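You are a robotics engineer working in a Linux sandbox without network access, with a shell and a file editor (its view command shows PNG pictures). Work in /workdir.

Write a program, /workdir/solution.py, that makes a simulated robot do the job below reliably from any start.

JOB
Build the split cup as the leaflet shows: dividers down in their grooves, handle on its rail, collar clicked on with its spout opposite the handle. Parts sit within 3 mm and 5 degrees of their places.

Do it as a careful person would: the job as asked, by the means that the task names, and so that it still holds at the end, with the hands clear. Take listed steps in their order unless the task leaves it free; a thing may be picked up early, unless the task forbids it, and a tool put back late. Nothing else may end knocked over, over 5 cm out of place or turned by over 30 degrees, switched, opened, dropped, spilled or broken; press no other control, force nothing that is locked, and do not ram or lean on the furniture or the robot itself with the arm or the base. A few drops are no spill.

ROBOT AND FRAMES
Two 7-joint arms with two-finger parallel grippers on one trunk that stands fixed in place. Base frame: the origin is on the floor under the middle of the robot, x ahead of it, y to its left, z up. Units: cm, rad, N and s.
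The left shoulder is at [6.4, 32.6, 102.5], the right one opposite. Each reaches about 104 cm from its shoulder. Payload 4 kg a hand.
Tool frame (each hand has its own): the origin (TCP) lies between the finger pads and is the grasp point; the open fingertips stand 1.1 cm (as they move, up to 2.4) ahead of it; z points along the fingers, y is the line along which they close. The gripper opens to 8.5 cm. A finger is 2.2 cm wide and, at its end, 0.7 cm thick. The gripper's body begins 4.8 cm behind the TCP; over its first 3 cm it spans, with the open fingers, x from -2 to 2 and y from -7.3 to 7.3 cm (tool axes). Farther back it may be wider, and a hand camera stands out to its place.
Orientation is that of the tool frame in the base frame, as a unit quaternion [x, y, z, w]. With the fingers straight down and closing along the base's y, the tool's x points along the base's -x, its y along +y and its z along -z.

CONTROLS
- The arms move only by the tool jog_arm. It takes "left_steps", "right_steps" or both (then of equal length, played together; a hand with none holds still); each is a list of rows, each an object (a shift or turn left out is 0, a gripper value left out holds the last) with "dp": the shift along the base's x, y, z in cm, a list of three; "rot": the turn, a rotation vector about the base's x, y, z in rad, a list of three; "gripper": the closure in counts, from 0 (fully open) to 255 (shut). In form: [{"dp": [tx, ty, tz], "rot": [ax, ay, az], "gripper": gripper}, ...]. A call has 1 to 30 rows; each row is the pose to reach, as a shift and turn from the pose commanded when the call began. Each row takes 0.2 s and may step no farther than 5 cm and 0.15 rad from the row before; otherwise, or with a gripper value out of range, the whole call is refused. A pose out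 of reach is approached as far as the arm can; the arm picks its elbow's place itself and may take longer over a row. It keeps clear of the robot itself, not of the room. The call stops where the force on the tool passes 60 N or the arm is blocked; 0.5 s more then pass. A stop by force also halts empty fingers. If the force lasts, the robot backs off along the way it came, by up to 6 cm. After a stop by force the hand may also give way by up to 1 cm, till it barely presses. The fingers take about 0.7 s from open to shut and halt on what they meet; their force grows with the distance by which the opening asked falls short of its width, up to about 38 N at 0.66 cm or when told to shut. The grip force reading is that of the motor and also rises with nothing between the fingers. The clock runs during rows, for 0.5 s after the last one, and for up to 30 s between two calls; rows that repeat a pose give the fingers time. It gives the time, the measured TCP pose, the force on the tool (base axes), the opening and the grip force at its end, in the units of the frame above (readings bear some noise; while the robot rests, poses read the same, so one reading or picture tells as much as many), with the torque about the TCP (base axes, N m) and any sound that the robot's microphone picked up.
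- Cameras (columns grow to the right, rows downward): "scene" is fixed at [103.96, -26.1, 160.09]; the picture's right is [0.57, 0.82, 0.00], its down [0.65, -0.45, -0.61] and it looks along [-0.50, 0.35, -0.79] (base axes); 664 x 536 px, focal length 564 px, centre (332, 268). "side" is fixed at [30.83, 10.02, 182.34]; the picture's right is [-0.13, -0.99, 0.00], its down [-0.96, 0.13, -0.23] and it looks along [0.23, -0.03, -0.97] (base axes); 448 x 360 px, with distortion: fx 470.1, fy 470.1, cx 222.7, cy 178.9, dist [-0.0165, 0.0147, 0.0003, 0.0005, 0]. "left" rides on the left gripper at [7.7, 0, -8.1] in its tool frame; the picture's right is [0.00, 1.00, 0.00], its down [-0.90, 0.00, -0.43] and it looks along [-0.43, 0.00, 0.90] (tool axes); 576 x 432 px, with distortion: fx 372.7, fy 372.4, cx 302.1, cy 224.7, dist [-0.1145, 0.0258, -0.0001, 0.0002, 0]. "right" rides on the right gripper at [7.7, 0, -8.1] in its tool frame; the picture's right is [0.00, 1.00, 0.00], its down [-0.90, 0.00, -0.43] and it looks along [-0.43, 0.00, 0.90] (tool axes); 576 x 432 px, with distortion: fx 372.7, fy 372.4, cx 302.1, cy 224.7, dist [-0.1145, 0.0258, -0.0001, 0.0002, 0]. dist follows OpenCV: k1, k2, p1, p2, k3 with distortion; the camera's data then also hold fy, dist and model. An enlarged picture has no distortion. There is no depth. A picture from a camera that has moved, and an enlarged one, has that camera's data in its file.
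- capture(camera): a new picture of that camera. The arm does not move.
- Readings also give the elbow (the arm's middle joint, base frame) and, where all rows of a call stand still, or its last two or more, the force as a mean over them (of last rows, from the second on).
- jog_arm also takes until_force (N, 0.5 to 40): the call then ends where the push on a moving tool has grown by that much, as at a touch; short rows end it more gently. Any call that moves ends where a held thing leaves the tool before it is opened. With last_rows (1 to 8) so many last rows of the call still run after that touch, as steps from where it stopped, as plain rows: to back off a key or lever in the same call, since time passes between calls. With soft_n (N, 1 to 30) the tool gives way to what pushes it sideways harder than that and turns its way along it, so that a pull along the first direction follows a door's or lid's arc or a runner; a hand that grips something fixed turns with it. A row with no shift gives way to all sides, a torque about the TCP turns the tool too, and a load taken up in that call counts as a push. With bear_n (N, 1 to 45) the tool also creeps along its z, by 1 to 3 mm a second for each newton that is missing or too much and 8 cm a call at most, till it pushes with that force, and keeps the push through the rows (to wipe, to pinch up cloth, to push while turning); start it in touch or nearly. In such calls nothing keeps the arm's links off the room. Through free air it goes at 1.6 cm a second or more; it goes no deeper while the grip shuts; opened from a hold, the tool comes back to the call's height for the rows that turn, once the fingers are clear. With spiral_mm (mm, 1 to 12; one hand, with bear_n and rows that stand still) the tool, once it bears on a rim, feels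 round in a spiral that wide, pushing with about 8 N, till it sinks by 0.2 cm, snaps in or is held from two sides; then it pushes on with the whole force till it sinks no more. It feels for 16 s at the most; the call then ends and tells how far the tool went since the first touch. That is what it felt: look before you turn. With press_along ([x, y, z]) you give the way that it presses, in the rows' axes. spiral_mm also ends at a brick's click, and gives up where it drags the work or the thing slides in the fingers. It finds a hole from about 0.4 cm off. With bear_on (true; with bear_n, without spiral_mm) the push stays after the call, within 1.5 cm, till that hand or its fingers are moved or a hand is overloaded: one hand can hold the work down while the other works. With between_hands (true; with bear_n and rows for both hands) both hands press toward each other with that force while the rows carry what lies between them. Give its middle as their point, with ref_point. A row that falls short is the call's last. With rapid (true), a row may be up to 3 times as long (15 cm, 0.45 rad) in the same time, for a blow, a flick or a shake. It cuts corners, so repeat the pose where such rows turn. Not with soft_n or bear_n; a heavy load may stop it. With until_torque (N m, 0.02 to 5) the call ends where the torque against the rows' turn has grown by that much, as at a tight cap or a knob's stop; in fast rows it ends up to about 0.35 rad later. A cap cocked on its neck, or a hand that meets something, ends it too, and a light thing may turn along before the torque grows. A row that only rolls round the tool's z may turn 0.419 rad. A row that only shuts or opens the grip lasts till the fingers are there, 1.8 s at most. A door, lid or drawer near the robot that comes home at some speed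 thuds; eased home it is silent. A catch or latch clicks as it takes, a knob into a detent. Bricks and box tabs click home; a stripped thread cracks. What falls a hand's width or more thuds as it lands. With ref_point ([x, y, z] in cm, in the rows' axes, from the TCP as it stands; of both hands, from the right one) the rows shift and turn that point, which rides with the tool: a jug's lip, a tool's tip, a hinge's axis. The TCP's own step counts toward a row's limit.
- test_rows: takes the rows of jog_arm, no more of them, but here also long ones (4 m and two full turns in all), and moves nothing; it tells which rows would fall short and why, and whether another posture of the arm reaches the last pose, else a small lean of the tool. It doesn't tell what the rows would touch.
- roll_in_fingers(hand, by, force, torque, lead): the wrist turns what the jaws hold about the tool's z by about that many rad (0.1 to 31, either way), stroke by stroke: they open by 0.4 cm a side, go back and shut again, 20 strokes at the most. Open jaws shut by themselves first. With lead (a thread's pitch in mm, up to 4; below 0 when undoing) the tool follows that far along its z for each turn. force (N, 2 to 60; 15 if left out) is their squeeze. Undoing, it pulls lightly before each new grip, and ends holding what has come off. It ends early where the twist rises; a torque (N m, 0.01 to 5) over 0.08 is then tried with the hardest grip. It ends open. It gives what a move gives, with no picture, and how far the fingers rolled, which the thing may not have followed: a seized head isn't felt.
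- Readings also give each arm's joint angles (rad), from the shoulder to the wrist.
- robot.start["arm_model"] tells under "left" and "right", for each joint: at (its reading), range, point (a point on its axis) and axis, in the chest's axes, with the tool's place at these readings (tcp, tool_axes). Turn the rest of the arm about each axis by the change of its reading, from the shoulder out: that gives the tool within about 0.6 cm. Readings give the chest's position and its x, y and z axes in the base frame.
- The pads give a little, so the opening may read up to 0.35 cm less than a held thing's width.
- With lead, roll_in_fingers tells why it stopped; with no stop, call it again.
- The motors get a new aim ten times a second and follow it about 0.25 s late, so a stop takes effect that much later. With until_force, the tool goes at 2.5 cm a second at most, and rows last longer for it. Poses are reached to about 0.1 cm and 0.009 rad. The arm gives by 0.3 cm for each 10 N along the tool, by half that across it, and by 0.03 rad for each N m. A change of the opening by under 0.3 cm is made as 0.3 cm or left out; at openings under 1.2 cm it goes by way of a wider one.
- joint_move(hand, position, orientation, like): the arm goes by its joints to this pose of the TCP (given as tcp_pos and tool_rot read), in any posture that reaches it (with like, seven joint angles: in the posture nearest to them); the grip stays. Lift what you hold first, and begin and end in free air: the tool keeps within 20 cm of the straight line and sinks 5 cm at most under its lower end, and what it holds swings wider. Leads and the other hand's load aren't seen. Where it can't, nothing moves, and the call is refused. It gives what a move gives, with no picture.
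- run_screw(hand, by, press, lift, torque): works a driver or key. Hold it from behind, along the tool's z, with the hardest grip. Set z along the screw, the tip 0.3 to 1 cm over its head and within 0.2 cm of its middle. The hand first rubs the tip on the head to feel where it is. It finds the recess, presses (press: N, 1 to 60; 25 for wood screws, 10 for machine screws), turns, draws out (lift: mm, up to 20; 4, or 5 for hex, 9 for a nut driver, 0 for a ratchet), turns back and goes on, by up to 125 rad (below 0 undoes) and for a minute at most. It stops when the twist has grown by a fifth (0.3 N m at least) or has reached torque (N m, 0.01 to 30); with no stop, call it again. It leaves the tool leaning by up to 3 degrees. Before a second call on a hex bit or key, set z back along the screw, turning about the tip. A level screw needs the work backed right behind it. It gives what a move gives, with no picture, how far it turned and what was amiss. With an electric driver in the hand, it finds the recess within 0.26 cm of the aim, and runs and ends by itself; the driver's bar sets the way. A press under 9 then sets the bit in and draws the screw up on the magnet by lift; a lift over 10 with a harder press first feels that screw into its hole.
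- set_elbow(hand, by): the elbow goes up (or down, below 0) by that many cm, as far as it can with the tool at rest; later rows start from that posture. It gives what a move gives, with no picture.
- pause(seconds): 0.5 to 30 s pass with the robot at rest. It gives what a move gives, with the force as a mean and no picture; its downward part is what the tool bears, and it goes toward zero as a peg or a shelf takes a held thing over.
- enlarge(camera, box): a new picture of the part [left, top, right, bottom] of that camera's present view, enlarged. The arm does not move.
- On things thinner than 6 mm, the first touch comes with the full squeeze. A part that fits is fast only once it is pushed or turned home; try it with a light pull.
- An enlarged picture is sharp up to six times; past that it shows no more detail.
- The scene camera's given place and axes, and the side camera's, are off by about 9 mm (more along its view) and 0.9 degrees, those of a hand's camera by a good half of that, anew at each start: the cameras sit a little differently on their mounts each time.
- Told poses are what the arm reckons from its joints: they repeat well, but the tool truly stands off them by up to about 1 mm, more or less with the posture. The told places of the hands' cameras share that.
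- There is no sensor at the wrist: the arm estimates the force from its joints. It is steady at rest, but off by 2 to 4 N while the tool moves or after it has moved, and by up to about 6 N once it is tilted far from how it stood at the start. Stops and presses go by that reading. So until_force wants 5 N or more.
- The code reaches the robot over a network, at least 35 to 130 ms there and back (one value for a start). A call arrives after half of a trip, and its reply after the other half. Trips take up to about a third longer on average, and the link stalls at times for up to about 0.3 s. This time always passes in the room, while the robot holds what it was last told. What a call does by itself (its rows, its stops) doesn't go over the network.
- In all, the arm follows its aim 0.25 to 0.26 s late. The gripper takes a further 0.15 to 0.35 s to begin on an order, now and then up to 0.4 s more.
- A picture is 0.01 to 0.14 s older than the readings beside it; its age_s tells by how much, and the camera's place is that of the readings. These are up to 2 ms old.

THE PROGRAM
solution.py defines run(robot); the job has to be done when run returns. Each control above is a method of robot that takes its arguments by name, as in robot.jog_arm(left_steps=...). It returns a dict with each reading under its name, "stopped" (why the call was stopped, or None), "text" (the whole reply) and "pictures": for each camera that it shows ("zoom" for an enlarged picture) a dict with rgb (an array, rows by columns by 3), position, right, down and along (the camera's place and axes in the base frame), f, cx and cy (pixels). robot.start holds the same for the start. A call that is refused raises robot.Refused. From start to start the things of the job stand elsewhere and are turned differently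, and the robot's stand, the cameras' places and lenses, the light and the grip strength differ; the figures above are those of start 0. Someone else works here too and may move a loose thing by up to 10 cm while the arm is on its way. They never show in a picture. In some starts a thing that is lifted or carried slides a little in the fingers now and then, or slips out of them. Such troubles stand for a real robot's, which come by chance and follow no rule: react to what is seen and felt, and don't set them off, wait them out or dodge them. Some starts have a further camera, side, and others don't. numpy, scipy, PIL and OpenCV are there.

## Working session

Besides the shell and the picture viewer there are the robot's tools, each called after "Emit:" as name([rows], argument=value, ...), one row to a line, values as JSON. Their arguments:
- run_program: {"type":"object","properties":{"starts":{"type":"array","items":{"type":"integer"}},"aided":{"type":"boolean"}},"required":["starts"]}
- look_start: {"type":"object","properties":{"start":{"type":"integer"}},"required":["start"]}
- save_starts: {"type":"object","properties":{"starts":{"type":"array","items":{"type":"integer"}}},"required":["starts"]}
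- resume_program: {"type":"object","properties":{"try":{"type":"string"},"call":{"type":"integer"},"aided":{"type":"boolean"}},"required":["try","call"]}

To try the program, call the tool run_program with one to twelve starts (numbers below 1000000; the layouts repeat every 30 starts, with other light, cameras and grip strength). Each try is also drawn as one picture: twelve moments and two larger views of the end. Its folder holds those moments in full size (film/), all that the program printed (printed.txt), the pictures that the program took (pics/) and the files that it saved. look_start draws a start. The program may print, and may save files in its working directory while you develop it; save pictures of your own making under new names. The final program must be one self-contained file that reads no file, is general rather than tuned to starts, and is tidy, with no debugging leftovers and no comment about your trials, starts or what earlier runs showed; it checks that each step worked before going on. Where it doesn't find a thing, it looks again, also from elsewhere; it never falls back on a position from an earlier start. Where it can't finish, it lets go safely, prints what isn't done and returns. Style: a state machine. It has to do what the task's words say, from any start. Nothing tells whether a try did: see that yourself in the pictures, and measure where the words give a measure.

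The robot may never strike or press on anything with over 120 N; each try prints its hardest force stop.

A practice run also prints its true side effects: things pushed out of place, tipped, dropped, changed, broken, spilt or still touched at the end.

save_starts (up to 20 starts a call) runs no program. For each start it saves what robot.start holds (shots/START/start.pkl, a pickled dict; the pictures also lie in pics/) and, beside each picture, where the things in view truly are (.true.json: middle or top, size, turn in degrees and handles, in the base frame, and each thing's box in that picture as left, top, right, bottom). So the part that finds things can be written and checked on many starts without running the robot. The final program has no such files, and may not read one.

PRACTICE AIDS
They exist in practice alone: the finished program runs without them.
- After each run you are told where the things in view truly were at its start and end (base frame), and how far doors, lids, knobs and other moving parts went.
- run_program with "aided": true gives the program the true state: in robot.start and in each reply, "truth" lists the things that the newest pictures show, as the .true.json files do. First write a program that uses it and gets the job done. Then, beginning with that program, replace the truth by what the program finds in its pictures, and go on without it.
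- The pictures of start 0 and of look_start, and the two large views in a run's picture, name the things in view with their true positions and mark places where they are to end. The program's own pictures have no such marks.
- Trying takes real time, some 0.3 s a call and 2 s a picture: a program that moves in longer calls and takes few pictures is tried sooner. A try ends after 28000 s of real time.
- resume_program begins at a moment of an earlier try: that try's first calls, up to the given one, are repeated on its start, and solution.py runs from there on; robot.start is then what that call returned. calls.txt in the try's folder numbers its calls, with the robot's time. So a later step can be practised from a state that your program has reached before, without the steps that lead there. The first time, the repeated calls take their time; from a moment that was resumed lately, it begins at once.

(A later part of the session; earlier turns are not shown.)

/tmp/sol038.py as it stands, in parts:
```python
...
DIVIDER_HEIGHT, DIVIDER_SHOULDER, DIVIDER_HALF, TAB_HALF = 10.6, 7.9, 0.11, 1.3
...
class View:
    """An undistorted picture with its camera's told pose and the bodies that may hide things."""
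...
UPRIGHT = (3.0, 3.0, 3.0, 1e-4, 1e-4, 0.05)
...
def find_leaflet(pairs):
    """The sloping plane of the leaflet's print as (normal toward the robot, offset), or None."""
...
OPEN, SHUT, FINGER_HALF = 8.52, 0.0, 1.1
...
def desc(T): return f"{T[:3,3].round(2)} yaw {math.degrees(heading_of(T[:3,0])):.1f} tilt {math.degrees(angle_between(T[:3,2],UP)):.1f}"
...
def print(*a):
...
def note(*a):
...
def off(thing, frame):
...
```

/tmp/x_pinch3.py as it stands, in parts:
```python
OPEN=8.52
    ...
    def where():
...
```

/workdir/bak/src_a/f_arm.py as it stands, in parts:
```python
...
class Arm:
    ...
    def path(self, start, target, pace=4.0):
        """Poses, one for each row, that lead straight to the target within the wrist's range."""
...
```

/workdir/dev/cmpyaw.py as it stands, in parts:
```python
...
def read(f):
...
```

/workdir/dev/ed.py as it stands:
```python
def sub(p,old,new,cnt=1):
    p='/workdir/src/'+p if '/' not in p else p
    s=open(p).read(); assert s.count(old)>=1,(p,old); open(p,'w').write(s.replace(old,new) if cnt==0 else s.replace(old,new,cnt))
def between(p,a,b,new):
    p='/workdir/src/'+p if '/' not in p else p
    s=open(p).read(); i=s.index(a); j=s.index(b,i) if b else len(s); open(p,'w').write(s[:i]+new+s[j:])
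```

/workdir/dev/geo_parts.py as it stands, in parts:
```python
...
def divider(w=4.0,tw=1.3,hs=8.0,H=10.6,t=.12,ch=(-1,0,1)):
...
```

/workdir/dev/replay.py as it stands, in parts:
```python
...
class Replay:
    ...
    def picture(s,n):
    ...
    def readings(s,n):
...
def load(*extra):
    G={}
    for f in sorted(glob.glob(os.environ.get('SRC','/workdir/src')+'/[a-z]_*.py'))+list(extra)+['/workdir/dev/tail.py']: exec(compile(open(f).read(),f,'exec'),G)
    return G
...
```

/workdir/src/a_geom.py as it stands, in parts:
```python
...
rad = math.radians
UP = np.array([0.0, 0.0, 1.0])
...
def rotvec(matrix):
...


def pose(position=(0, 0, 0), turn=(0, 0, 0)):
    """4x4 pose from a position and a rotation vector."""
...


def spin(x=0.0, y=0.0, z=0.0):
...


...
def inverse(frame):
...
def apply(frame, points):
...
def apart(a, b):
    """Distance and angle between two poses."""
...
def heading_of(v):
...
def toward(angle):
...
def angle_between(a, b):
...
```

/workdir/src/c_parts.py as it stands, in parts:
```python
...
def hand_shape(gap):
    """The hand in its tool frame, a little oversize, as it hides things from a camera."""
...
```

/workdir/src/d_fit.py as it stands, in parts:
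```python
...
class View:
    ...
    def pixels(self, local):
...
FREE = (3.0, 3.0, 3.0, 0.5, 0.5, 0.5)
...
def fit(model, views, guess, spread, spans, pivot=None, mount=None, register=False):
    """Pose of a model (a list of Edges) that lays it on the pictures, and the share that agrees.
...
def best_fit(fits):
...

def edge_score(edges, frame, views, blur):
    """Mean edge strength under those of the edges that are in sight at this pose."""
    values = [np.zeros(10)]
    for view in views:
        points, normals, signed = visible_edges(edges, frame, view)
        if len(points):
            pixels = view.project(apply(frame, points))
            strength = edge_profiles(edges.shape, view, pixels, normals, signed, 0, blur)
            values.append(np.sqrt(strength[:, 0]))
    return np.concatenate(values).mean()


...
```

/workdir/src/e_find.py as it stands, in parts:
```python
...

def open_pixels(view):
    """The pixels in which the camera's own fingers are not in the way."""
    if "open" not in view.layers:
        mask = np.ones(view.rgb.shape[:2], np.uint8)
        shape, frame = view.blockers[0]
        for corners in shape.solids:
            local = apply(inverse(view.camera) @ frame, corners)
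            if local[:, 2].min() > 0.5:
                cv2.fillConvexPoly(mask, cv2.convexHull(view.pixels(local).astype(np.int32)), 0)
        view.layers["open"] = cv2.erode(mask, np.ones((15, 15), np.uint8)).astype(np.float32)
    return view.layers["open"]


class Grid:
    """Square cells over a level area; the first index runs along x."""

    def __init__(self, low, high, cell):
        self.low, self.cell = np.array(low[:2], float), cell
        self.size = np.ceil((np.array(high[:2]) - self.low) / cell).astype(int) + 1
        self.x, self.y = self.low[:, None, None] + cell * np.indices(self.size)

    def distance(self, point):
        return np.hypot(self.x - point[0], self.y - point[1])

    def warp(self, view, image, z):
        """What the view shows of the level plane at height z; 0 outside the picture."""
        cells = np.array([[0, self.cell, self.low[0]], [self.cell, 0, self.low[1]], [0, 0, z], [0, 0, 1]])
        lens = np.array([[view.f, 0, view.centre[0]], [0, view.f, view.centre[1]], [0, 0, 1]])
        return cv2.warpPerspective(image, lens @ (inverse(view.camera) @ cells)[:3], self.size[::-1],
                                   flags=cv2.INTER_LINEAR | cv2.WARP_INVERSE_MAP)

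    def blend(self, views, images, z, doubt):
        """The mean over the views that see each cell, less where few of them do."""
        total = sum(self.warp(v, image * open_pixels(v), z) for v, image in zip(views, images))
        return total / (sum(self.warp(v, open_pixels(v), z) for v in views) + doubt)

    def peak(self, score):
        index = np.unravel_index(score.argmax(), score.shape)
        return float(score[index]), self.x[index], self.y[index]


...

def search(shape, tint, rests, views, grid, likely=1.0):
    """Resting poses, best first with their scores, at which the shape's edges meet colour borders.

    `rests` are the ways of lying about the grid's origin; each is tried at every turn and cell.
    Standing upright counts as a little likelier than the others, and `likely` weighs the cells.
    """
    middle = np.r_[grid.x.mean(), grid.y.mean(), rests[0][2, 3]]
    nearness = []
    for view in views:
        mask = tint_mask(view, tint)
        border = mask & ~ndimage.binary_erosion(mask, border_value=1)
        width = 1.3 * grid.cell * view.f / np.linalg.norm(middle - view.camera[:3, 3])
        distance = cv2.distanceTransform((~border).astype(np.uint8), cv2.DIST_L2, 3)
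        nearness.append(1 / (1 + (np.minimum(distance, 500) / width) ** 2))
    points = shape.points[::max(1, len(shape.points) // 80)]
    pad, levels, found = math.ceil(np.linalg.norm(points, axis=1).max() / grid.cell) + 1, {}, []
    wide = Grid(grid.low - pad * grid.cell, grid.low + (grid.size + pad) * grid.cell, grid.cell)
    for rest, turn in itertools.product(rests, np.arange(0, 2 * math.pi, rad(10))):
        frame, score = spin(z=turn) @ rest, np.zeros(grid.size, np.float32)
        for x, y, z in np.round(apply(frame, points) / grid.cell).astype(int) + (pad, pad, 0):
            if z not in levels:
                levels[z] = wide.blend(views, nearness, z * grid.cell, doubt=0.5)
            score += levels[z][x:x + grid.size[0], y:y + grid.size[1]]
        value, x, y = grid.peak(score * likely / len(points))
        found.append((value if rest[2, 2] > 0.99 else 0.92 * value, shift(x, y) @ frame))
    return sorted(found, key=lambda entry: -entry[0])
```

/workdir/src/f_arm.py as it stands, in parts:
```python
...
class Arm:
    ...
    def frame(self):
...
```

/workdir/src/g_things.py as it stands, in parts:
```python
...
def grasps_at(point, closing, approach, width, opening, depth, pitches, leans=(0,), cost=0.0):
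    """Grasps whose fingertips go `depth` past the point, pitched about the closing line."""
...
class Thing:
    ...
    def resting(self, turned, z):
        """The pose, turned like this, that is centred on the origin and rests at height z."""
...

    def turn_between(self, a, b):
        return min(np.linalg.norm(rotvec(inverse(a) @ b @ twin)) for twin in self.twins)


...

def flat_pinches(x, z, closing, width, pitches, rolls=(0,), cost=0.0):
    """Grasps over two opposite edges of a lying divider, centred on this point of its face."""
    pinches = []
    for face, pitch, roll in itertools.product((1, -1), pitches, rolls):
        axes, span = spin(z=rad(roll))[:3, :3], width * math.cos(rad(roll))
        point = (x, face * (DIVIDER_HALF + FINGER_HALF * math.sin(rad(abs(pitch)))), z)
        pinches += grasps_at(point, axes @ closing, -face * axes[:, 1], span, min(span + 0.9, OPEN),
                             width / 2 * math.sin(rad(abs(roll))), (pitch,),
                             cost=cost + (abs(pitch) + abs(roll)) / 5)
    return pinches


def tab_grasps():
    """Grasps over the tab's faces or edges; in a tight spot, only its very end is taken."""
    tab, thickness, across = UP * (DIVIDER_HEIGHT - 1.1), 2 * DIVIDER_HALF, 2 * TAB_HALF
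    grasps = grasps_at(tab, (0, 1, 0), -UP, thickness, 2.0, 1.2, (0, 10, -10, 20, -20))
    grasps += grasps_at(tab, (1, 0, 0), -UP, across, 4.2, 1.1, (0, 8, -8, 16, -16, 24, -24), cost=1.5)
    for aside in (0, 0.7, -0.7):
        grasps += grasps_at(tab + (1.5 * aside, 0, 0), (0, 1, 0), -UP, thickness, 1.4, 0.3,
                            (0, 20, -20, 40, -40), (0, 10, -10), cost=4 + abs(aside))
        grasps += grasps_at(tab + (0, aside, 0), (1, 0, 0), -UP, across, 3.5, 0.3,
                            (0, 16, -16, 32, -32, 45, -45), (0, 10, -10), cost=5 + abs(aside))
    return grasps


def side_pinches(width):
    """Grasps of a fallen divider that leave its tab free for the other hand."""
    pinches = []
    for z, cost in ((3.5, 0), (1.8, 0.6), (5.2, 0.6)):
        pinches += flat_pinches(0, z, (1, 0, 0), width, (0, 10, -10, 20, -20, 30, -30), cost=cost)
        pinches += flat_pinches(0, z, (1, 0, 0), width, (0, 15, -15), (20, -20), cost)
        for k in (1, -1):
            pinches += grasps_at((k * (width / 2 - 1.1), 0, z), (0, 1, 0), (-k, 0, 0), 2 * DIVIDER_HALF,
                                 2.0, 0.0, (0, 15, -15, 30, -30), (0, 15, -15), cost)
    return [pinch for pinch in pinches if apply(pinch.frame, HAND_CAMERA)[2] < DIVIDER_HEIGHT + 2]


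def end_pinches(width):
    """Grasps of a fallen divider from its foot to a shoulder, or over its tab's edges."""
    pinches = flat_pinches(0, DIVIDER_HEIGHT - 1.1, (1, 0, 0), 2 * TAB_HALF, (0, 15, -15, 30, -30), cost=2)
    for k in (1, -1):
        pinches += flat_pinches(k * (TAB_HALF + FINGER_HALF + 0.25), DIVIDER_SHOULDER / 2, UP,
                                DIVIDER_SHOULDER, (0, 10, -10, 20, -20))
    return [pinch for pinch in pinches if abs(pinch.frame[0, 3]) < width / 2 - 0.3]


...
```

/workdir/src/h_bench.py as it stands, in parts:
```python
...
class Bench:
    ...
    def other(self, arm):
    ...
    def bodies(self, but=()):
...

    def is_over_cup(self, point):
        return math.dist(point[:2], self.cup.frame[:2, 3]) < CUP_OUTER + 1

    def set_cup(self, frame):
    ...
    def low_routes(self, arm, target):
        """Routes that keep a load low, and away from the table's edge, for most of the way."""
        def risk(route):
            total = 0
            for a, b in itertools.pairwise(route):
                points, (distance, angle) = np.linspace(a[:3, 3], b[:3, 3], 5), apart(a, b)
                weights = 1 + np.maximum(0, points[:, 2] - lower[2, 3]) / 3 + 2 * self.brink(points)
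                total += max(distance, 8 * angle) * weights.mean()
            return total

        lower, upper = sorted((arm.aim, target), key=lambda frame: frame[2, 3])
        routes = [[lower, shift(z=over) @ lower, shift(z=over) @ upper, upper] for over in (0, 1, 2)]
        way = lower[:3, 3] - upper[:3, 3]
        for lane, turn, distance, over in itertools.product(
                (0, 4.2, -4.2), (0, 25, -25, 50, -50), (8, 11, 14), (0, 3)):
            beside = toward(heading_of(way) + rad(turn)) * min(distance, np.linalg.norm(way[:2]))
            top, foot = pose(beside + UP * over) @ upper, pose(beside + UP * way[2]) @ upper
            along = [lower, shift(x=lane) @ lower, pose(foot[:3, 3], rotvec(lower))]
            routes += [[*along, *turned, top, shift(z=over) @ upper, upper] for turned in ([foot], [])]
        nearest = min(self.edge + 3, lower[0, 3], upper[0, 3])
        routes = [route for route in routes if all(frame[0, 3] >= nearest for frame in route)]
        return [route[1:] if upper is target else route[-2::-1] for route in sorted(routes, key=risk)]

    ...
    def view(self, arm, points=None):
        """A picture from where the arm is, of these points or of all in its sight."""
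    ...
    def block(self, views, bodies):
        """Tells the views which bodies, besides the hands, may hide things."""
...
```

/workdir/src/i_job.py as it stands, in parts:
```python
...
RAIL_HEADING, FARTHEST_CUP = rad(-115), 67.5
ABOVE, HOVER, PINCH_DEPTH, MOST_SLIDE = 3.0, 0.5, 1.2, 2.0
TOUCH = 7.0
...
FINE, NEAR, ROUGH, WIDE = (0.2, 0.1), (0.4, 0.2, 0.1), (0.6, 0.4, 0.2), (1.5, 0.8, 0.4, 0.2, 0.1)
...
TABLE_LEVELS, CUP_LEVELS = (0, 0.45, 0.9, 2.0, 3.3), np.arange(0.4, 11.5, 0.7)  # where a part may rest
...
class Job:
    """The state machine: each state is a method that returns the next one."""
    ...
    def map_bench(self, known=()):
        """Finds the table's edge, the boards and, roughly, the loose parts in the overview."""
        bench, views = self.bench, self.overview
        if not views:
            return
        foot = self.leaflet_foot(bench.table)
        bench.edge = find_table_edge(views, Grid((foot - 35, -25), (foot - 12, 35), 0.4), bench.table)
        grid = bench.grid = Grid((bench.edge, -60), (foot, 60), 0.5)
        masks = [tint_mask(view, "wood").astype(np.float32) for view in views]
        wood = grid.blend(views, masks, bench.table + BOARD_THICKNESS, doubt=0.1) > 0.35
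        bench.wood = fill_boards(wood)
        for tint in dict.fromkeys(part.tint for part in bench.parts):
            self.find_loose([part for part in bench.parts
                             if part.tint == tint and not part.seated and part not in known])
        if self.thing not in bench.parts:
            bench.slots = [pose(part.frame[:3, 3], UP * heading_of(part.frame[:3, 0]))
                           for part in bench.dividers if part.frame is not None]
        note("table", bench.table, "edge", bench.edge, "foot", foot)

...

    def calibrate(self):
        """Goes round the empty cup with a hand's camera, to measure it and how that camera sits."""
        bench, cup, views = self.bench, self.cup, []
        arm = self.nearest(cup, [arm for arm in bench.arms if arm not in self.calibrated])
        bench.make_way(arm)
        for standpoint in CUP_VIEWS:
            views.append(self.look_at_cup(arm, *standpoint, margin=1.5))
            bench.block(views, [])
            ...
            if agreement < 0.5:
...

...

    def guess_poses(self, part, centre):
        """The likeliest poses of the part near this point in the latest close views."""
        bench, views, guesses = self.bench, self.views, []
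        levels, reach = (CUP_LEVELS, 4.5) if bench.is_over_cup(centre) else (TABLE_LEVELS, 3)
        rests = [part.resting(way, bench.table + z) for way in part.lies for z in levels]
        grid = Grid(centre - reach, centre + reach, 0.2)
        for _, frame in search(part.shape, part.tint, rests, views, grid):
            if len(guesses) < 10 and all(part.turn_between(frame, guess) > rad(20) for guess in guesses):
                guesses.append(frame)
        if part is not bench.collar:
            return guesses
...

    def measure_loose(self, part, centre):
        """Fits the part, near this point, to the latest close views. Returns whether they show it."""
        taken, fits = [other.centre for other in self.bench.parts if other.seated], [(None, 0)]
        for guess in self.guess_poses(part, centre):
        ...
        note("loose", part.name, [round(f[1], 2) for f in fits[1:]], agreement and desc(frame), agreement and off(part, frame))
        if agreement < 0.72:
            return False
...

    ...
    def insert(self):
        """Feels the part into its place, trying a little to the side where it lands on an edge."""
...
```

```bash
cd /workdir && cat > /tmp/e2.py <<'E'
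import sys; sys.path.insert(0,'/workdir/dev')
from ed import *
between('g_things.py','def flat_pinches','def tab_grasps','''def flat_pinches(x, z, closing, width, rolls=(0,), cost=0.0):
    """Grasps over two opposite edges of a lying divider, centred on this point of its face.

    The hand is always pitched, so that the pads' corners get down beside the thin edges.
    """
    pinches = []
    for face, pitch, roll in itertools.product((1, -1), (10, -10, 20, -20, 30, -30), rolls):
        axes, span = spin(z=rad(roll))[:3, :3], width * math.cos(rad(roll))
        point = (x, face * (DIVIDER_HALF + FINGER_HALF * math.sin(rad(abs(pitch)))), z)
        pinches += grasps_at(point, axes @ closing, -face * axes[:, 1], span, min(span + 0.9, OPEN),
                             width / 2 * math.sin(rad(abs(roll))), (pitch,),
                             cost=cost + (abs(pitch) - 10) / 8 + abs(roll) / 3)
    return pinches


''')
sub('g_things.py','''        pinches += flat_pinches(0, z, (1, 0, 0), width, (0, 10, -10, 20, -20, 30, -30), cost=cost)
        pinches += flat_pinches(0, z, (1, 0, 0), width, (0, 15, -15), (20, -20), cost)
''','''        pinches += flat_pinches(0, z, (1, 0, 0), width, (0, 15, -15), cost)
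''')
sub('g_things.py','2 * TAB_HALF, (0, 15, -15, 30, -30), cost=2)','2 * TAB_HALF, cost=2)')
sub('g_things.py','''DIVIDER_SHOULDER / 2, UP,
                                DIVIDER_SHOULDER, (0, 10, -10, 20, -20))''','''DIVIDER_SHOULDER / 2, UP,
                                DIVIDER_SHOULDER)''')
sub('i_job.py','3.0, 0.5, 1.2, 2.0','3.0, 0.5, 0.8, 2.0')
E
python3 /tmp/e2.py
cat > dev/resurvey.py <<'E'
"""python3 dev/resurvey.py PART(0/1) [RUN..]: runs map_bench on every recorded later survey that shows a fallen divider."""
import sys,re; sys.path.insert(0,'/workdir/dev')
from replay import *
G=load(); globals().update(G)
def cases(runs):
    for d in runs:
        d=d.split('/')[-1]
        try: t=open(f'/workdir/runs/{d}/notes.txt').read()
        except OSError: continue
        if 'slipped' not in t: continue
        R=Replay(d)
        if 'truth' not in R.start or 'arm_model' not in R.start: continue
        mounts={m[1]:pose([float(x) for x in m[2].split()],np.radians([float(x) for x in m[3].split()])) for m in re.finditer(r'mount (\w+) t \[(.*?)\] r \[(.*?)\]',t)}
        if set(mounts)!={'left','right'}: continue
        seen=set()
        for m in re.finditer(r'\[(\d+)\] STATE survey (?:teal|pink)',t):
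            n=int(m[1]); ns=[i+1 for i in range(n,min(n+45,len(R.log))) if R.log[i][0]=='enlarge' and R.log[i][1]['box']==[0,0,576,432]][:6]
            if len(ns)<6: continue
            T={(x['name'],tuple(x['centre'])):x for k in ns for x in R.log[k-1][2]['truth']}.values()
            D=[x for x in T if x['name'].endswith('divider')]
            key=tuple(sorted(tuple(np.round(x['centre'])) for x in D))
            if len(D)!=4 or all(x['tilt']<8 for x in D) or key in seen: continue
            seen.add(key); yield d,ns,R,mounts,list(T),D
def setup(ns,R,mounts,T,D):
    job=Job(R); b=job.bench; views=[]
    for a in b.arms: a.mount.error=mounts[a.name]
    for k in ns:
        job.link.readings=R.readings(k); a=b.arms[R.log[k-1][1]['camera']=='right']
        views.append(View(R.picture(k),a.mount,[(hand_shape(x.gap),x.frame) for x in (a,b.other(a))]))
    cup=[x for x in T if x['name']=='white split cup'][0]; b.table=76
    for tint in('teal','pink'):
        ins=[x for x in D if tint in x['name'] and math.dist(x['centre'][:2],cup['centre'][:2])<4 and abs(x['centre'][2]-81.7)<.2 and x['tilt']<3]
        for p,_ in zip([p for p in b.dividers if p.tint==tint],ins): p.seated=True
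        D=[x for x in D if x not in ins]
    b.set_cup(pose((*cup['centre'][:2],76),UP*rad(cup['yaw']))); b.cup.seat=b.cup.frame
    job.thing=next(p for p in b.parts if not p.seated); job.calibrated=list(b.arms)
    b.leaflet=find_leaflet([(x,y) for x,y in itertools.pairwise(views) if x.mount is y.mount])
    job.overview=views; return job,D
if __name__=='__main__':
    runs=[f'/workdir/runs/{r}' for r in sys.argv[2:]] or sorted(glob.glob('/workdir/runs/0[2-9]*'))[int(sys.argv[1])::2]
    for d,ns,R,mounts,T,D in cases(runs):
        job,D=setup(ns,R,mounts,T,D); job.map_bench(); out=[]
        for x in D:
            ps=[p for p in job.bench.dividers if p.tint in x['name'] and not p.seated and p.frame is not None]
            p=min(ps,key=lambda p:math.dist(p.centre,x['centre']),default=None)
            out.append(f"{x['name'].split()[1]}{x['tilt']:<3} "+(f"{math.dist(p.centre,x['centre']):4.1f}/{abs(math.degrees(angle_between(p.frame[:3,2],UP))-x['tilt']):<3.0f}" if p else '99.9/999'))
        print(d,ns[-1],' | '.join(out),flush=True)
E
export OMP_NUM_THREADS=1; (python3 dev/resurvey.py 0 > /tmp/rs_old0.txt 2>&1 & python3 dev/resurvey.py 1 > /tmp/rs_old1.txt 2>&1; wait); cat /tmp/rs_old?.txt | sort
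```

```text
                                               ~~~~~~~^^^
                                               ~~~~~~~^^^
                             ~~~~~^^^^^^
                             ~~~~~^^^^^^
    R=Replay(d)
    R=Replay(d)
    for d,ns,R,mounts,T,D in cases(runs):
    for d,ns,R,mounts,T,D in cases(runs):
    for p in r['pictures'].values(): p['file']=s.files[k]; k+=1
    for p in r['pictures'].values(): p['file']=s.files[k]; k+=1
  File "/workdir/dev/replay.py", line 15, in __init__
  File "/workdir/dev/replay.py", line 15, in __init__
  File "/workdir/dev/resurvey.py", line 11, in cases
  File "/workdir/dev/resurvey.py", line 11, in cases
  File "/workdir/dev/resurvey.py", line 41, in <module>
  File "/workdir/dev/resurvey.py", line 41, in <module>
IndexError: list index out of range
IndexError: list index out of range
Traceback (most recent call last):
Traceback (most recent call last):
```

```bash
cd /workdir && for d in runs/0[2-4]*; do if grep -q slipped $d/notes.txt 2>/dev/null; then echo -n "${d#runs/}:$(ls $d/pics 2>/dev/null | wc -l) "; fi; done; df -h /workdir | tail -1; sed -i "s/        R=Replay(d)/        try: R=Replay(d)\n        except IndexError: continue/" dev/resurvey.py; export OMP_NUM_THREADS=1; (python3 dev/resurvey.py 0 > /tmp/rs_old0.txt 2>&1 & python3 dev/resurvey.py 1 > /tmp/rs_old1.txt 2>&1; wait); cat /tmp/rs_old?.txt | sort
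```

```text
024_start1:0 024_start6:0 024_start7:0 025_start52:0 025_start6:0 026_start15:0 026_start52:0 026_start6:0 027_start15:0 028_start16:0 028_start19:0 028_start21:0 028_start22:0 028_start24:0 028_start25:0 028_start26:0 028_start28:0 028_start29:0 028_start31:0 028_start32:0 028_start33:0 031_start28:128 035_start28:142 038_start34:204 038_start36:220 038_start37:242 038_start38:486 038_start39:194 038_start40:258 038_start43:282 038_start44:194 038_start45:128 038_start46:272 038_start47:194 040_start48:400 040_start53:198 040_start55:372 040_start57:418 040_start64:246 040_start67:466 042_start101:378 042_start55:244 042_start64:242 042_start67:262 043_start1:450 043_start101:520 043_start12:486 043_start13:214 043_start14:326 043_start2:354 043_start3:238 043_start4:198 043_start6:194 043_start7:266 043_start8:420 043_start9:180 /dev/vda        252G  4.6G   77G   6% /
                 ~~~^^^^^^^^^^^^^^
                 ~~~~~^^^^^^^^^^^
                ~~~~~~~~~~~~~~~~~^^^^^^
          ~~~~~^^^^^^^^^^^^^^^^^
    job,D=setup(ns,R,mounts,T,D); job.map_bench(); out=[]
    job=Job(R); b=job.bench; views=[]
    print(d,ns[-1],' | '.join(out),flush=True)
    self.arms = [Arm(link, "left"), Arm(link, "right")]
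    self.bench = Bench(self.link)
    self.lens = start["pictures"][name]
    ~~~~~^^^^^^^^^^^^^^^^^^^^^^^^^^^^^^^^^^^^^
  File "/workdir/dev/resurvey.py", line 26, in setup
  File "/workdir/dev/resurvey.py", line 43, in <module>
  File "/workdir/dev/resurvey.py", line 48, in <module>
  File "/workdir/src/f_arm.py", line 44, in __init__
  File "/workdir/src/h_bench.py", line 16, in __init__
  File "/workdir/src/i_job.py", line 53, in __init__
KeyError: 'left'
Traceback (most recent call last):
Traceback (most recent call last):
TypeError: print() got an unexpected keyword argument 'flush'
```

```bash
cd /workdir && sed -i "s/,flush=True)/); sys.stdout.flush()/; s/or 'arm_model' not in R.start:/or 'left' not in R.start['pictures']:/" dev/resurvey.py; export OMP_NUM_THREADS=1; (python3 dev/resurvey.py 0 > /tmp/rs_old0.txt 2>&1 & python3 dev/resurvey.py 1 > /tmp/rs_old1.txt 2>&1; wait); cat /tmp/rs_old?.txt | sort
```

```text
038_start34 139 pink0    0.8/0   | teal90   0.6/0   | teal0    0.3/0   | pink0    0.4/0  
038_start38 141 pink0    0.3/0   | teal87   0.3/3   | teal0    0.4/0   | pink0    0.7/0  
038_start38 217 pink0    0.5/0   | teal90   4.4/40  | teal0    0.6/0   | pink0    0.4/0  
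038_start40 135 pink0    0.4/0   | teal93   0.2/3   | teal0    0.5/0   | pink0    0.6/0  
038_start40 196 pink0    0.5/0   | teal90   0.6/0   | teal0    0.6/0   | pink0    0.4/0  
038_start43 179 pink0    0.6/0   | teal47   0.6/3   | pink0    0.4/0  
038_start43 246 pink0    0.4/0   | teal52   0.4/2   | pink0    0.6/0  
038_start43 371 pink26   2.0/26  | pink2    0.8/2  
038_start45 142 pink0    0.3/0   | teal33   1.3/8   | teal0    0.3/0   | pink2    0.5/2  
038_start46 231 pink90   0.8/0   | pink0    0.6/0  
038_start46 293 pink90   0.7/0   | pink0    0.8/0  
038_start46 358 pink90   0.9/0   | pink0    0.8/0  
038_start46 432 pink84   0.2/6   | pink0    0.6/0  
040_start48 264 pink0    0.7/0   | teal90  99.9/999 | pink0    0.4/0  
040_start53 223 pink72   0.6/0   | pink0    0.7/0  
040_start55 179 pink0    0.5/0   | teal90   0.5/0   | pink0    0.7/0  
040_start55 280 pink0    0.7/0   | teal90   0.8/0   | pink0    0.5/0  
040_start57 182 pink0    0.4/0   | teal90   0.6/0   | pink0    0.6/0  
040_start57 245 pink0    0.4/0   | teal95   0.2/5   | pink0    0.6/0  
040_start57 423 pink90   0.4/0   | pink0    0.7/0  
040_start57 479 pink90   0.4/0   | pink0    0.3/0  
040_start57 650 pink90   0.8/0   | pink0    0.3/0  
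040_start57 780 pink90   0.6/0   | pink0    0.6/0  
040_start57 842 pink90   0.8/0   | pink0    0.6/0  
040_start64 137 pink0    0.7/0   | teal90   0.2/0   | teal0    0.3/0   | pink0    0.4/0  
040_start64 193 pink0    0.7/0   | teal90   0.6/0   | teal0    0.6/0   | pink0    0.4/0  
040_start64 253 pink0    0.3/0   | teal90   0.7/0   | teal0    0.4/0   | pink0    0.6/0  
040_start67 180 pink2    0.4/2   | teal19   1.9/6   | pink0    0.4/0  
042_start64 220 pink0    0.6/0   | teal89   0.2/1   | pink0    0.3/0  
043_start1 274 pink90  84.9/90  | pink0    0.4/0  
043_start1 369 pink90  91.6/65 
043_start101 189 pink0    0.3/0   | teal85   0.5/5   | pink0    0.4/0  
043_start101 331 pink20   1.7/20  | pink2    1.8/2  
043_start12 211 pink90   0.4/0   | pink0    0.5/0  
043_start13 264 pink14   4.0/14  | pink0    0.4/0  
043_start14 218 pink22   0.8/3   | pink2    2.2/23 
043_start14 272 pink20   2.5/20  | pink2    0.4/2  
043_start14 356 pink76   0.2/4   | pink2    0.5/2  
043_start14 456 pink90   0.4/0   | pink0    0.4/0  
043_start14 514 pink90   6.5/90  | pink2    0.4/2  
043_start14 581 pink109  0.6/1   | pink0    0.4/0  
043_start2 220 pink90   0.6/0   | pink0    0.4/0  
043_start2 300 pink90   0.5/0   | pink0    0.3/0  
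043_start2 381 pink90   0.6/0   | pink0    0.6/0  
043_start2 442 pink90   2.0/18  | pink0    0.5/0  
043_start2 557 pink90   1.8/18  | pink0    0.6/0  
043_start3 166 pink0    0.6/0   | teal27   0.5/2   | teal0    0.6/0   | pink2    1.5/2  
043_start3 223 pink0    0.3/0   | teal45   0.7/5   | teal0    0.3/0   | pink3    1.4/3  
043_start4 141 pink0    0.6/0   | teal90   4.1/40  | teal0    0.5/0   | pink0    0.7/0  
043_start7 162 pink0    0.4/0   | teal85   0.4/5   | teal0    0.5/0   | pink2    0.5/2  
043_start7 226 pink0    0.3/0   | teal85   0.4/5   | teal0    0.5/0   | pink0    0.5/0  
043_start7 392 pink90   0.3/0   | pink2    0.5/2  
043_start8 140 pink0    0.6/0   | teal55   7.2/55  | teal0    0.5/0   | pink2    0.6/2  
043_start8 251 pink0    0.7/0   | teal90  113.6/90  | teal0    0.5/0   | pink0    0.8/0  
043_start8 345 pink0    0.3/0   | teal90  99.9/999 | pink0    0.6/0  
```

```bash
cd /workdir && cat > /tmp/e3.py <<'E'
import sys; sys.path.insert(0,'/workdir/dev')
from ed import *
between('e_find.py','def open_pixels','class Grid','''def beside(view, shape, frame, margin):
    """The pixels that lie more than this many away from those which the body covers."""
    mask = np.ones(view.rgb.shape[:2], np.uint8)
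    for corners in shape.solids:
        local = apply(inverse(view.camera) @ frame, corners)
        if local[:, 2].min() > 0.5:
            cv2.fillConvexPoly(mask, cv2.convexHull(view.pixels(local).astype(np.int32)), 0)
    return cv2.erode(mask, np.ones((2 * margin + 1,) * 2, np.uint8)) > 0


def open_pixels(view):
    """The pixels in which the camera's own fingers are not in the way."""
    if "open" not in view.layers:
        view.layers["open"] = beside(view, *view.blockers[0], margin=7).astype(np.float32)
    return view.layers["open"]


''')
sub('e_find.py','def search(shape, tint, rests, views, grid, likely=1.0):','def search(shape, tint, rests, views, grid, likely=1.0, others=()):')
sub('e_find.py','''and `likely` weighs the cells.
''','''and `likely` weighs the cells.
    The borders of the `others`, which are bodies of the same colour, are left out.
''')
sub('e_find.py','''        distance = cv2.distanceTransform((~border)''','''        for body in others:
            border &= beside(view, *body, margin=round(0.6 * width))
        distance = cv2.distanceTransform((~border)''')
sub('h_bench.py','''            beside = toward(heading_of(way) + rad(turn)) * min(distance, np.linalg.norm(way[:2]))
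            top, foot = pose(beside + UP * over) @ upper, pose(beside + UP * way[2]) @ upper''','''            aside = toward(heading_of(way) + rad(turn)) * min(distance, np.linalg.norm(way[:2]))
            top, foot = pose(aside + UP * over) @ upper, pose(aside + UP * way[2]) @ upper''')
between('i_job.py','        for tint in dict.fromkeys(part.tint','    def calibrate','''        loose = [part for part in bench.parts if not part.seated and part not in known]
        for part in loose:
            part.frame = None
        for _, alike in itertools.groupby(loose, key=lambda part: part.tint):
            self.find_loose(list(alike))
        standing = [part.frame for part in bench.dividers
                    if part in loose and part.frame is not None and part.frame[2, 2] > 0.99]
        if len(standing) == len(bench.dividers) or not bench.slots:
            bench.slots = [pose(frame[:3, 3], UP * heading_of(frame[:3, 0])) for frame in standing]
        note("table", bench.table, "edge", bench.edge, "foot", foot)

    def find_loose(self, alike):
        """Finds parts that look alike in the overview; the one nearest to the robot comes first."""
        bench, grid, views = self.bench, self.bench.grid, self.overview
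        likely = np.where(bench.wood, 1, 0.88) * (grid.distance(self.cup.frame[:3, 3]) > 5)
        for part in alike:
            if part.missed is not None:
                likely[grid.distance(part.missed) < 5] *= 0.8
        for part in alike:
            lies = part.lies if self.thing in alike else part.lies[:2]
            rests = [part.resting(way, bench.table + 0.6) for way in lies]
            found = search(part.shape, part.tint, rests, views, grid, likely, bench.look_alikes(part))
            if found[0][0] > 0.33:
                bench.block(views, bench.bodies())
                guesses = part.distinct([frame for score, frame in found if score > 0.8 * found[0][0]])
                frame, agreement = fit_any(part.model, views, guesses, (0.6, 0.4))
                part.frame = frame if agreement > 0.5 else guesses[0]
                note("coarse", part.name, round(found[0][0], 2), desc(part.frame), round(agreement, 2), off(part, part.frame))
        frames = [part.frame for part in alike if part.frame is not None]
        for part, frame in itertools.zip_longest(alike, sorted(frames, key=lambda frame: frame[0, 3])):
            part.frame = frame

''')
between('i_job.py','    def guess_poses','        if part is not bench.collar:','''    def guess_poses(self, part, centre):
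        """The likeliest poses of the part near this point in the latest close views."""
        bench, views = self.bench, self.views
        levels, reach = (CUP_LEVELS, 4.5) if bench.is_over_cup(centre) else (TABLE_LEVELS, 3)
        rests = [part.resting(way, bench.table + z) for way in part.lies for z in levels]
        grid = Grid(centre - reach, centre + reach, 0.2)
        found = search(part.shape, part.tint, rests, views, grid, others=bench.look_alikes(part))
        guesses = part.distinct([frame for _, frame in found])
''')
between('i_job.py','        taken, fits = [other.centre','        if agreement < 0.72:','''        taken = [apply(frame, part.middle) for _, frame in self.bench.look_alikes(part)]
        frame, agreement = fit_any(
            part.model, self.views, self.guess_poses(part, centre), (0.6, 0.4, 0.2, 0.1),
            lambda frame: all(math.dist(apply(frame, part.middle), place) > 0.7 for place in taken))
        note("loose", part.name, round(agreement, 2), agreement and desc(frame), agreement and off(part, frame))
''')
sub('d_fit.py','''def edge_score(''','''def fit_any(model, views, guesses, spans, allowed=lambda frame: True):
    """The best allowed fit of a loose thing; the guesses are tried in turn until one fits well."""
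    fits = [(None, 0)]
    for guess in guesses:
        tried = [fit(model, views, guess, FREE, wide + spans) for wide in ((), (1.0,))]
        fits += [(frame, agreement) for frame, agreement in tried if allowed(frame)]
        if best_fit(fits)[1] > 0.8:
            break
    return best_fit(fits)


def edge_score(''')
sub('g_things.py','''    def turn_between(self, a, b):
        return min(np.linalg.norm(rotvec(inverse(a) @ b @ twin)) for twin in self.twins)
''','''    def distinct(self, frames):
        """The first few of the poses that are turned clearly apart from each other."""
        kept = []
        for frame in frames:
            if len(kept) < 10 and all(apart(frame @ twin, other)[1] > rad(20)
                                      for twin in self.twins for other in kept):
                kept.append(frame)
        return kept
''')
sub('h_bench.py','''    def is_over_cup''','''    def look_alikes(self, part):
        return self.bodies(but=[t for t in [self.cup] + self.parts if t is part or t.tint != part.tint])

    def is_over_cup''')
E
python3 /tmp/e3.py; grep -n turn_between src/*.py dev/*.py | head
sed -i "s/job.map_bench(); out=\[\]/G['_LINES'].clear(); t0=_time.process_time(); job.map_bench(); out=[]/; s/' | '.join(out))/' | '.join(out),'  ',[(m[1],m[2]) for l in G['_LINES'] for m in [re.search(r' (0\\\\.\\\\d+) \\\\[.* (\\\\S+) \$',l)] if m and 'coarse' in l].__repr__().replace(\"'\",'').replace('0.','.').replace(', ',' '),round(_time.process_time()-t0))/" dev/resurvey.py; tail -3 dev/resurvey.py
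export OMP_NUM_THREADS=1; (timeout 560 python3 dev/resurvey.py 0 > /tmp/rs_new0.txt 2>&1 & timeout 560 python3 dev/resurvey.py 1 > /tmp/rs_new1.txt 2>&1; wait); cat /tmp/rs_new?.txt | sort
```

```text
            p=min(ps,key=lambda p:math.dist(p.centre,x['centre']),default=None)
            out.append(f"{x['name'].split()[1]}{x['tilt']:<3} "+(f"{math.dist(p.centre,x['centre']):4.1f}/{abs(math.degrees(angle_between(p.frame[:3,2],UP))-x['tilt']):<3.0f}" if p else '99.9/999'))
        print(d,ns[-1],' | '.join(out),'  ',[(m[1],m[2]) for l in G['_LINES'] for m in [re.search(r' (0\.\d+) \[.* (\S+) $',l)] if m and 'coarse' in l].__repr__().replace("'",'').replace('0.','.').replace(', ',' '),round(_time.process_time()-t0)); sys.stdout.flush()
038_start34 139 pink0    0.8/5   | teal90   0.3/1   | teal0    0.2/1   | pink0    0.2/1      [(.63 .87) (.57 .99) (.7 .86) (.59 .82) (.65 .99) (.74 .75)] 6
038_start38 141 pink0    0.1/1   | teal87   0.1/1   | teal0    0.1/1   | pink0    0.2/1      [(.7 .85) (.52 .97) (.72 .85) (.69 .79) (.66 .98) (.71 .77)] 6
038_start38 217 pink0    0.6/6   | teal90   0.2/1   | teal0    0.2/1   | pink0    0.2/1      [(.72 .86) (.49 .92) (.73 .85) (.64 .83) (.66 .99) (.72 .78)] 6
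038_start40 135 pink0    0.3/1   | teal93   0.2/1   | teal0    0.3/0   | pink0    0.3/0      [(.72 .9) (.64 .97) (.76 .87) (.73 .85) (.56 .89) (.61 .71)] 5
038_start40 196 pink0    0.2/1   | teal90   0.2/1   | teal0    0.3/0   | pink0    0.2/0      [(.72 .88) (.61 .97) (.78 .84) (.73 .86) (.6 .94) (.61 .78)] 6
038_start43 179 pink0    0.2/0   | teal47   0.3/0   | pink0    0.2/0      [(.72 .99) (.74 .86) (.73 .83) (.62 .97) (.75 .79)] 5
038_start43 246 pink0    0.2/0   | teal52   0.2/1   | pink0    0.3/1      [(.71 .97) (.75 .82) (.73 .85) (.6 .95) (.76 .77)] 5
038_start43 371 pink26   0.2/1   | pink2    0.2/1      [(.61 1.0) (.57 .85) (.62 .98) (.76 .79)] 6
038_start45 142 pink0    0.8/7   | teal33   0.1/0   | teal0    0.2/0   | pink2    0.1/1      [(.65 .93) (.57 .81) (.61 .82) (.54 .62) (.6 .96) (.75 .72)] 6
038_start46 231 pink90   0.4/1   | pink0    0.4/0      [(.73 .84) (.51 .97) (.66 .98) (.57 .82)] 2
038_start46 293 pink90   0.4/1   | pink0    0.5/0      [(.72 .85) (.56 .99) (.65 .99) (.55 .59)] 5
038_start46 358 pink90   0.2/1   | pink0    0.3/0      [(.71 .84) (.51 .99) (.65 .97) (.57 .67)] 5
038_start46 432 pink84   0.2/0   | pink0    0.3/0      [(.73 .85) (.56 .98) (.67 .99) (.56 .69)] 5
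040_start48 264 pink0    0.1/0   | teal90  99.9/999 | pink0    0.1/1      [(.72 .84) (.67 .85) (.66 .97) (.73 .75)] 5
040_start53 223 pink72   0.3/1   | pink0    0.3/0      [(.68 .88) (.66 .75) (.59 .97) (.75 .74)] 6
040_start55 179 pink0    1.7/8   | teal90   0.2/1   | pink0    0.2/1      [(.53 .61) (.71 .83) (.55 .58) (.62 .97) (.68 .72)] 6
040_start55 280 pink0    0.5/7   | teal90   0.2/1   | pink0    0.3/1      [(.53 .96) (.7 .82) (.54 .62) (.63 .97) (.7 .72)] 5
040_start57 182 pink0    0.4/4   | teal90   0.1/1   | pink0    0.1/1      [(.49 .94) (.75 .82) (.59 .59) (.63 .99) (.75 .79)] 5
040_start57 245 pink0    1.0/5   | teal95   0.1/1   | pink0    0.1/1      [(.66 1.0) (.76 .83) (.59 .57) (.64 .99) (.75 .77)] 5
040_start57 423 pink90   0.1/1   | pink0    0.1/0      [(.73 .82) (.54 .95) (.63 .99) (.76 .79)] 5
040_start57 479 pink90   0.2/0   | pink0    0.1/1      [(.73 .83) (.56 .91) (.64 .98) (.76 .76)] 5
040_start57 650 pink90   0.1/1   | pink0    0.2/0      [(.73 .85) (.53 .98) (.64 .98) (.75 .78)] 5
040_start57 780 pink90   0.1/0   | pink0    0.2/0      [(.74 .83) (.48 .96) (.64 .99) (.75 .77)] 5
040_start57 842 pink90   0.1/0   | pink0    0.2/0      [(.73 .85) (.51 .99) (.64 .98) (.77 .78)] 5
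040_start64 137 pink0    1.1/5   | teal90   0.1/1   | teal0    0.1/1   | pink0    0.1/0      [(.66 .85) (.62 .97) (.71 .86) (.62 .8) (.65 .98) (.71 .75)] 6
040_start64 193 pink0    1.8/7   | teal90   0.2/2   | teal0    0.1/0   | pink0    0.1/1      [(.67 .88) (.55 .99) (.72 .85) (.62 .86) (.67 .98) (.72 .77)] 6
040_start64 253 pink0    0.1/0   | teal90   0.1/2   | teal0    0.0/1   | pink0    0.1/1      [(.67 .85) (.49 .95) (.69 .86) (.61 .82) (.66 .97) (.71 .75)] 6
040_start67 180 pink2    0.2/0   | teal19   1.9/6   | pink0    0.2/0      [(.41 .39) (.72 .86) (.68 .86) (.68 .92) (.71 .74)] 6
042_start64 220 pink0    1.7/7   | teal89   0.2/1   | pink0    0.1/1      [(.67 1.0) (.73 .85) (.62 .84) (.67 .97) (.73 .76)] 5
043_start1 274 pink90  85.1/89  | pink0    0.3/1      [(.75 .84) (.67 .94) (.74 .72)] 5
043_start1 369 pink90  99.9/999    [(.67 .97) (.71 .72)] 4
043_start101 189 pink0    0.2/1   | teal85   0.3/1   | pink0    0.3/1      [(.74 1.0) (.73 .83) (.65 .78) (.64 .99) (.73 .72)] 5
043_start101 331 pink20   0.2/2   | pink2    0.6/3      [(.62 .97) (.61 .73) (.64 .97) (.75 .73)] 6
043_start12 211 pink90   0.1/1   | pink0    0.1/1      [(.73 1.0) (.69 .82) (.56 .61) (.73 .75)] 6
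043_start13 264 pink14   0.2/0   | pink0    0.2/0      [(.72 .83) (.57 .98) (.59 .96) (.73 .78)] 5
043_start14 218 pink22   0.3/1   | pink2    0.3/0      [(.65 1.0) (.42 .99) (.68 .97) (.63 .71)] 5
043_start14 272 pink20   0.2/1   | pink2    0.2/0      [(.61 .98) (.4 .96) (.68 .92) (.62 .82)] 4
043_start14 356 pink76   0.2/1   | pink2    0.4/0      [(.75 .86) (.69 .96) (.69 .98) (.62 .84)] 4
043_start14 456 pink90   0.2/1   | pink0    0.3/0      [(.71 .85) (.68 .93) (.68 .96) (.63 .73)] 5
043_start14 514 pink90   2.4/1   | pink2    0.4/0      [(.74 .83) (.44 .5) (.68 .94)] 2
043_start14 581 pink109  0.2/0   | pink0    0.3/1      [(.72 .86) (.61 1.0) (.69 .99) (.62 .82)] 4
043_start2 220 pink90   0.2/1   | pink0    0.2/1      [(.71 .82) (.56 1.0) (.63 .97) (.76 .73)] 5
043_start2 300 pink90   0.1/2   | pink0    0.2/1      [(.68 .8) (.63 .94) (.64 .95) (.76 .72)] 5
043_start2 381 pink90   0.1/1   | pink0    0.3/1      [(.67 .88) (.64 .76) (.61 .97) (.75 .72)] 6
043_start2 442 pink90   0.3/1   | pink0    0.2/1      [(.7 .78) (.56 .82) (.64 .98) (.75 .73)] 6
043_start2 557 pink90   0.1/2   | pink0    0.3/1      [(.68 .75) (.65 .75) (.61 .97) (.75 .74)] 7
043_start3 166 pink0    0.1/0   | teal27   0.2/0   | teal0    0.2/0   | pink2    0.2/1      [(.73 .82) (.72 1.0) (.74 .83) (.61 .92) (.67 .97) (.73 .75)] 6
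043_start3 223 pink0    0.2/0   | teal45   0.1/0   | teal0    0.2/0   | pink3    0.2/1      [(.73 .87) (.67 .95) (.73 .84) (.64 .93) (.68 .98) (.73 .75)] 6
043_start4 141 pink0    0.9/5   | teal90   0.2/1   | teal0    0.1/1   | pink0    0.1/1      [(.67 .86) (.48 .94) (.7 .85) (.62 .83) (.64 .98) (.77 .73)] 6
043_start7 162 pink0    0.1/1   | teal85   0.2/0   | teal0    0.3/0   | pink2    0.3/0      [(.74 .88) (.65 .99) (.74 .84) (.72 .84) (.68 .92) (.76 .76)] 5
043_start7 226 pink0    0.2/0   | teal85   0.4/0   | teal0    0.4/0   | pink0    0.3/0      [(.72 .88) (.67 .97) (.72 .83) (.7 .85) (.7 .96) (.76 .76)] 5
043_start7 392 pink90   0.3/0   | pink2    0.4/0      [(.7 1.0) (.66 .83) (.67 .92) (.68 .73)] 6
043_start8 140 pink0    0.2/1   | teal55   0.1/0   | teal0    0.1/1   | pink2    0.1/0      [(.7 .83) (.57 1.0) (.66 .78) (.59 .91) (.67 .97) (.62 .7)] 5
043_start8 251 pink0    0.1/1   | teal90  113.7/89  | teal0    0.2/1   | pink0    0.2/1      [(.72 .85) (.69 .84) (.67 .79) (.7 .97) (.58 .71)] 6
043_start8 345 pink0    0.3/1   | teal90  99.9/999 | pink0    0.2/1      [(.72 .84) (.7 .79) (.67 .97) (.64 .7)] 5
```

```bash
cd /workdir && cat > /tmp/e4.py <<'E'
import sys; sys.path.insert(0,'/workdir/dev')
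from ed import *
sub('i_job.py','''                frame, agreement = fit_any(part.model, views, guesses, (0.6, 0.4))
                part.frame = frame if agreement > 0.5 else guesses[0]
                note("coarse", part.name, round(found[0][0], 2), desc(part.frame), round(agreement, 2), off(part, part.frame))
''','''                tilted, agreement = fit_any(part.model, views, guesses, ROUGH[:2])
                level = fit(part.model, views, guesses[0], UPRIGHT, ROUGH[:2])
                part.frame, _ = best_fit([(guesses[0], 0.5), level, (tilted, agreement - 0.1)])
                note("coarse", part.name, round(found[0][0], 2), desc(part.frame), round(_, 2), off(part, part.frame))
''')
E
python3 /tmp/e4.py
export OMP_NUM_THREADS=1; (timeout 560 python3 dev/resurvey.py 0 > /tmp/rs_new0.txt 2>&1 & timeout 560 python3 dev/resurvey.py 1 > /tmp/rs_new1.txt 2>&1; wait); cat /tmp/rs_new?.txt | sort | grep -E " (0\.[5-9]|[1-9][0-9]*\.[0-9])/"
```

```text
038_start45 142 pink0    0.7/0   | teal33   0.1/0   | teal0    0.2/0   | pink2    0.3/2      [(.65 .83) (.57 .82) (.61 .81) (.54 .53) (.6 .96) (.75 .71)] 6
038_start46 231 pink90   0.4/0   | pink0    0.5/0      [(.73 .84) (.51 .97) (.66 .98) (.57 .72)] 2
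038_start46 293 pink90   0.4/1   | pink0    0.5/0      [(.72 .84) (.56 .89) (.65 .89) (.55 .55)] 6
040_start48 264 pink0    0.1/0   | teal90  99.9/999 | pink0    0.1/0      [(.72 .83) (.67 .75) (.66 .98) (.73 .76)] 5
040_start55 179 pink0    0.6/0   | teal90   0.4/0   | pink0    0.2/0      [(.53 .56) (.71 .83) (.55 .57) (.62 .98) (.68 .72)] 6
040_start55 280 pink0    0.5/7   | teal90   0.3/0   | pink0    0.3/0      [(.53 .96) (.7 .81) (.54 .52) (.63 .98) (.7 .71)] 6
040_start57 182 pink0    0.9/0   | teal90   0.1/1   | pink0    0.1/0      [(.49 .84) (.75 .81) (.59 .52) (.63 .99) (.75 .78)] 5
040_start67 180 pink2    0.4/2   | teal19   1.9/6   | pink0    0.2/0      [(.41 .5) (.72 .86) (.68 .77) (.68 .82) (.71 .73)] 6
043_start1 274 pink90  85.0/90  | pink0    0.4/0      [(.75 .84) (.67 .94) (.74 .72)] 5
043_start1 369 pink90  99.9/999    [(.67 .97) (.71 .71)] 5
043_start101 331 pink20   0.2/2   | pink2    0.6/3      [(.62 .87) (.61 .63) (.64 .97) (.75 .63)] 6
043_start14 514 pink90   5.2/65  | pink2    0.3/2      [(.74 .77) (.44 .5) (.68 .93)] 2
043_start8 251 pink0    0.2/0   | teal90  113.7/90  | teal0    0.2/0   | pink0    0.3/0      [(.72 .85) (.69 .84) (.67 .79) (.7 .97) (.58 .71)] 6
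043_start8 345 pink0    0.1/0   | teal90  99.9/999 | pink0    0.3/0      [(.72 .83) (.7 .76) (.67 .96) (.64 .6)] 6
```

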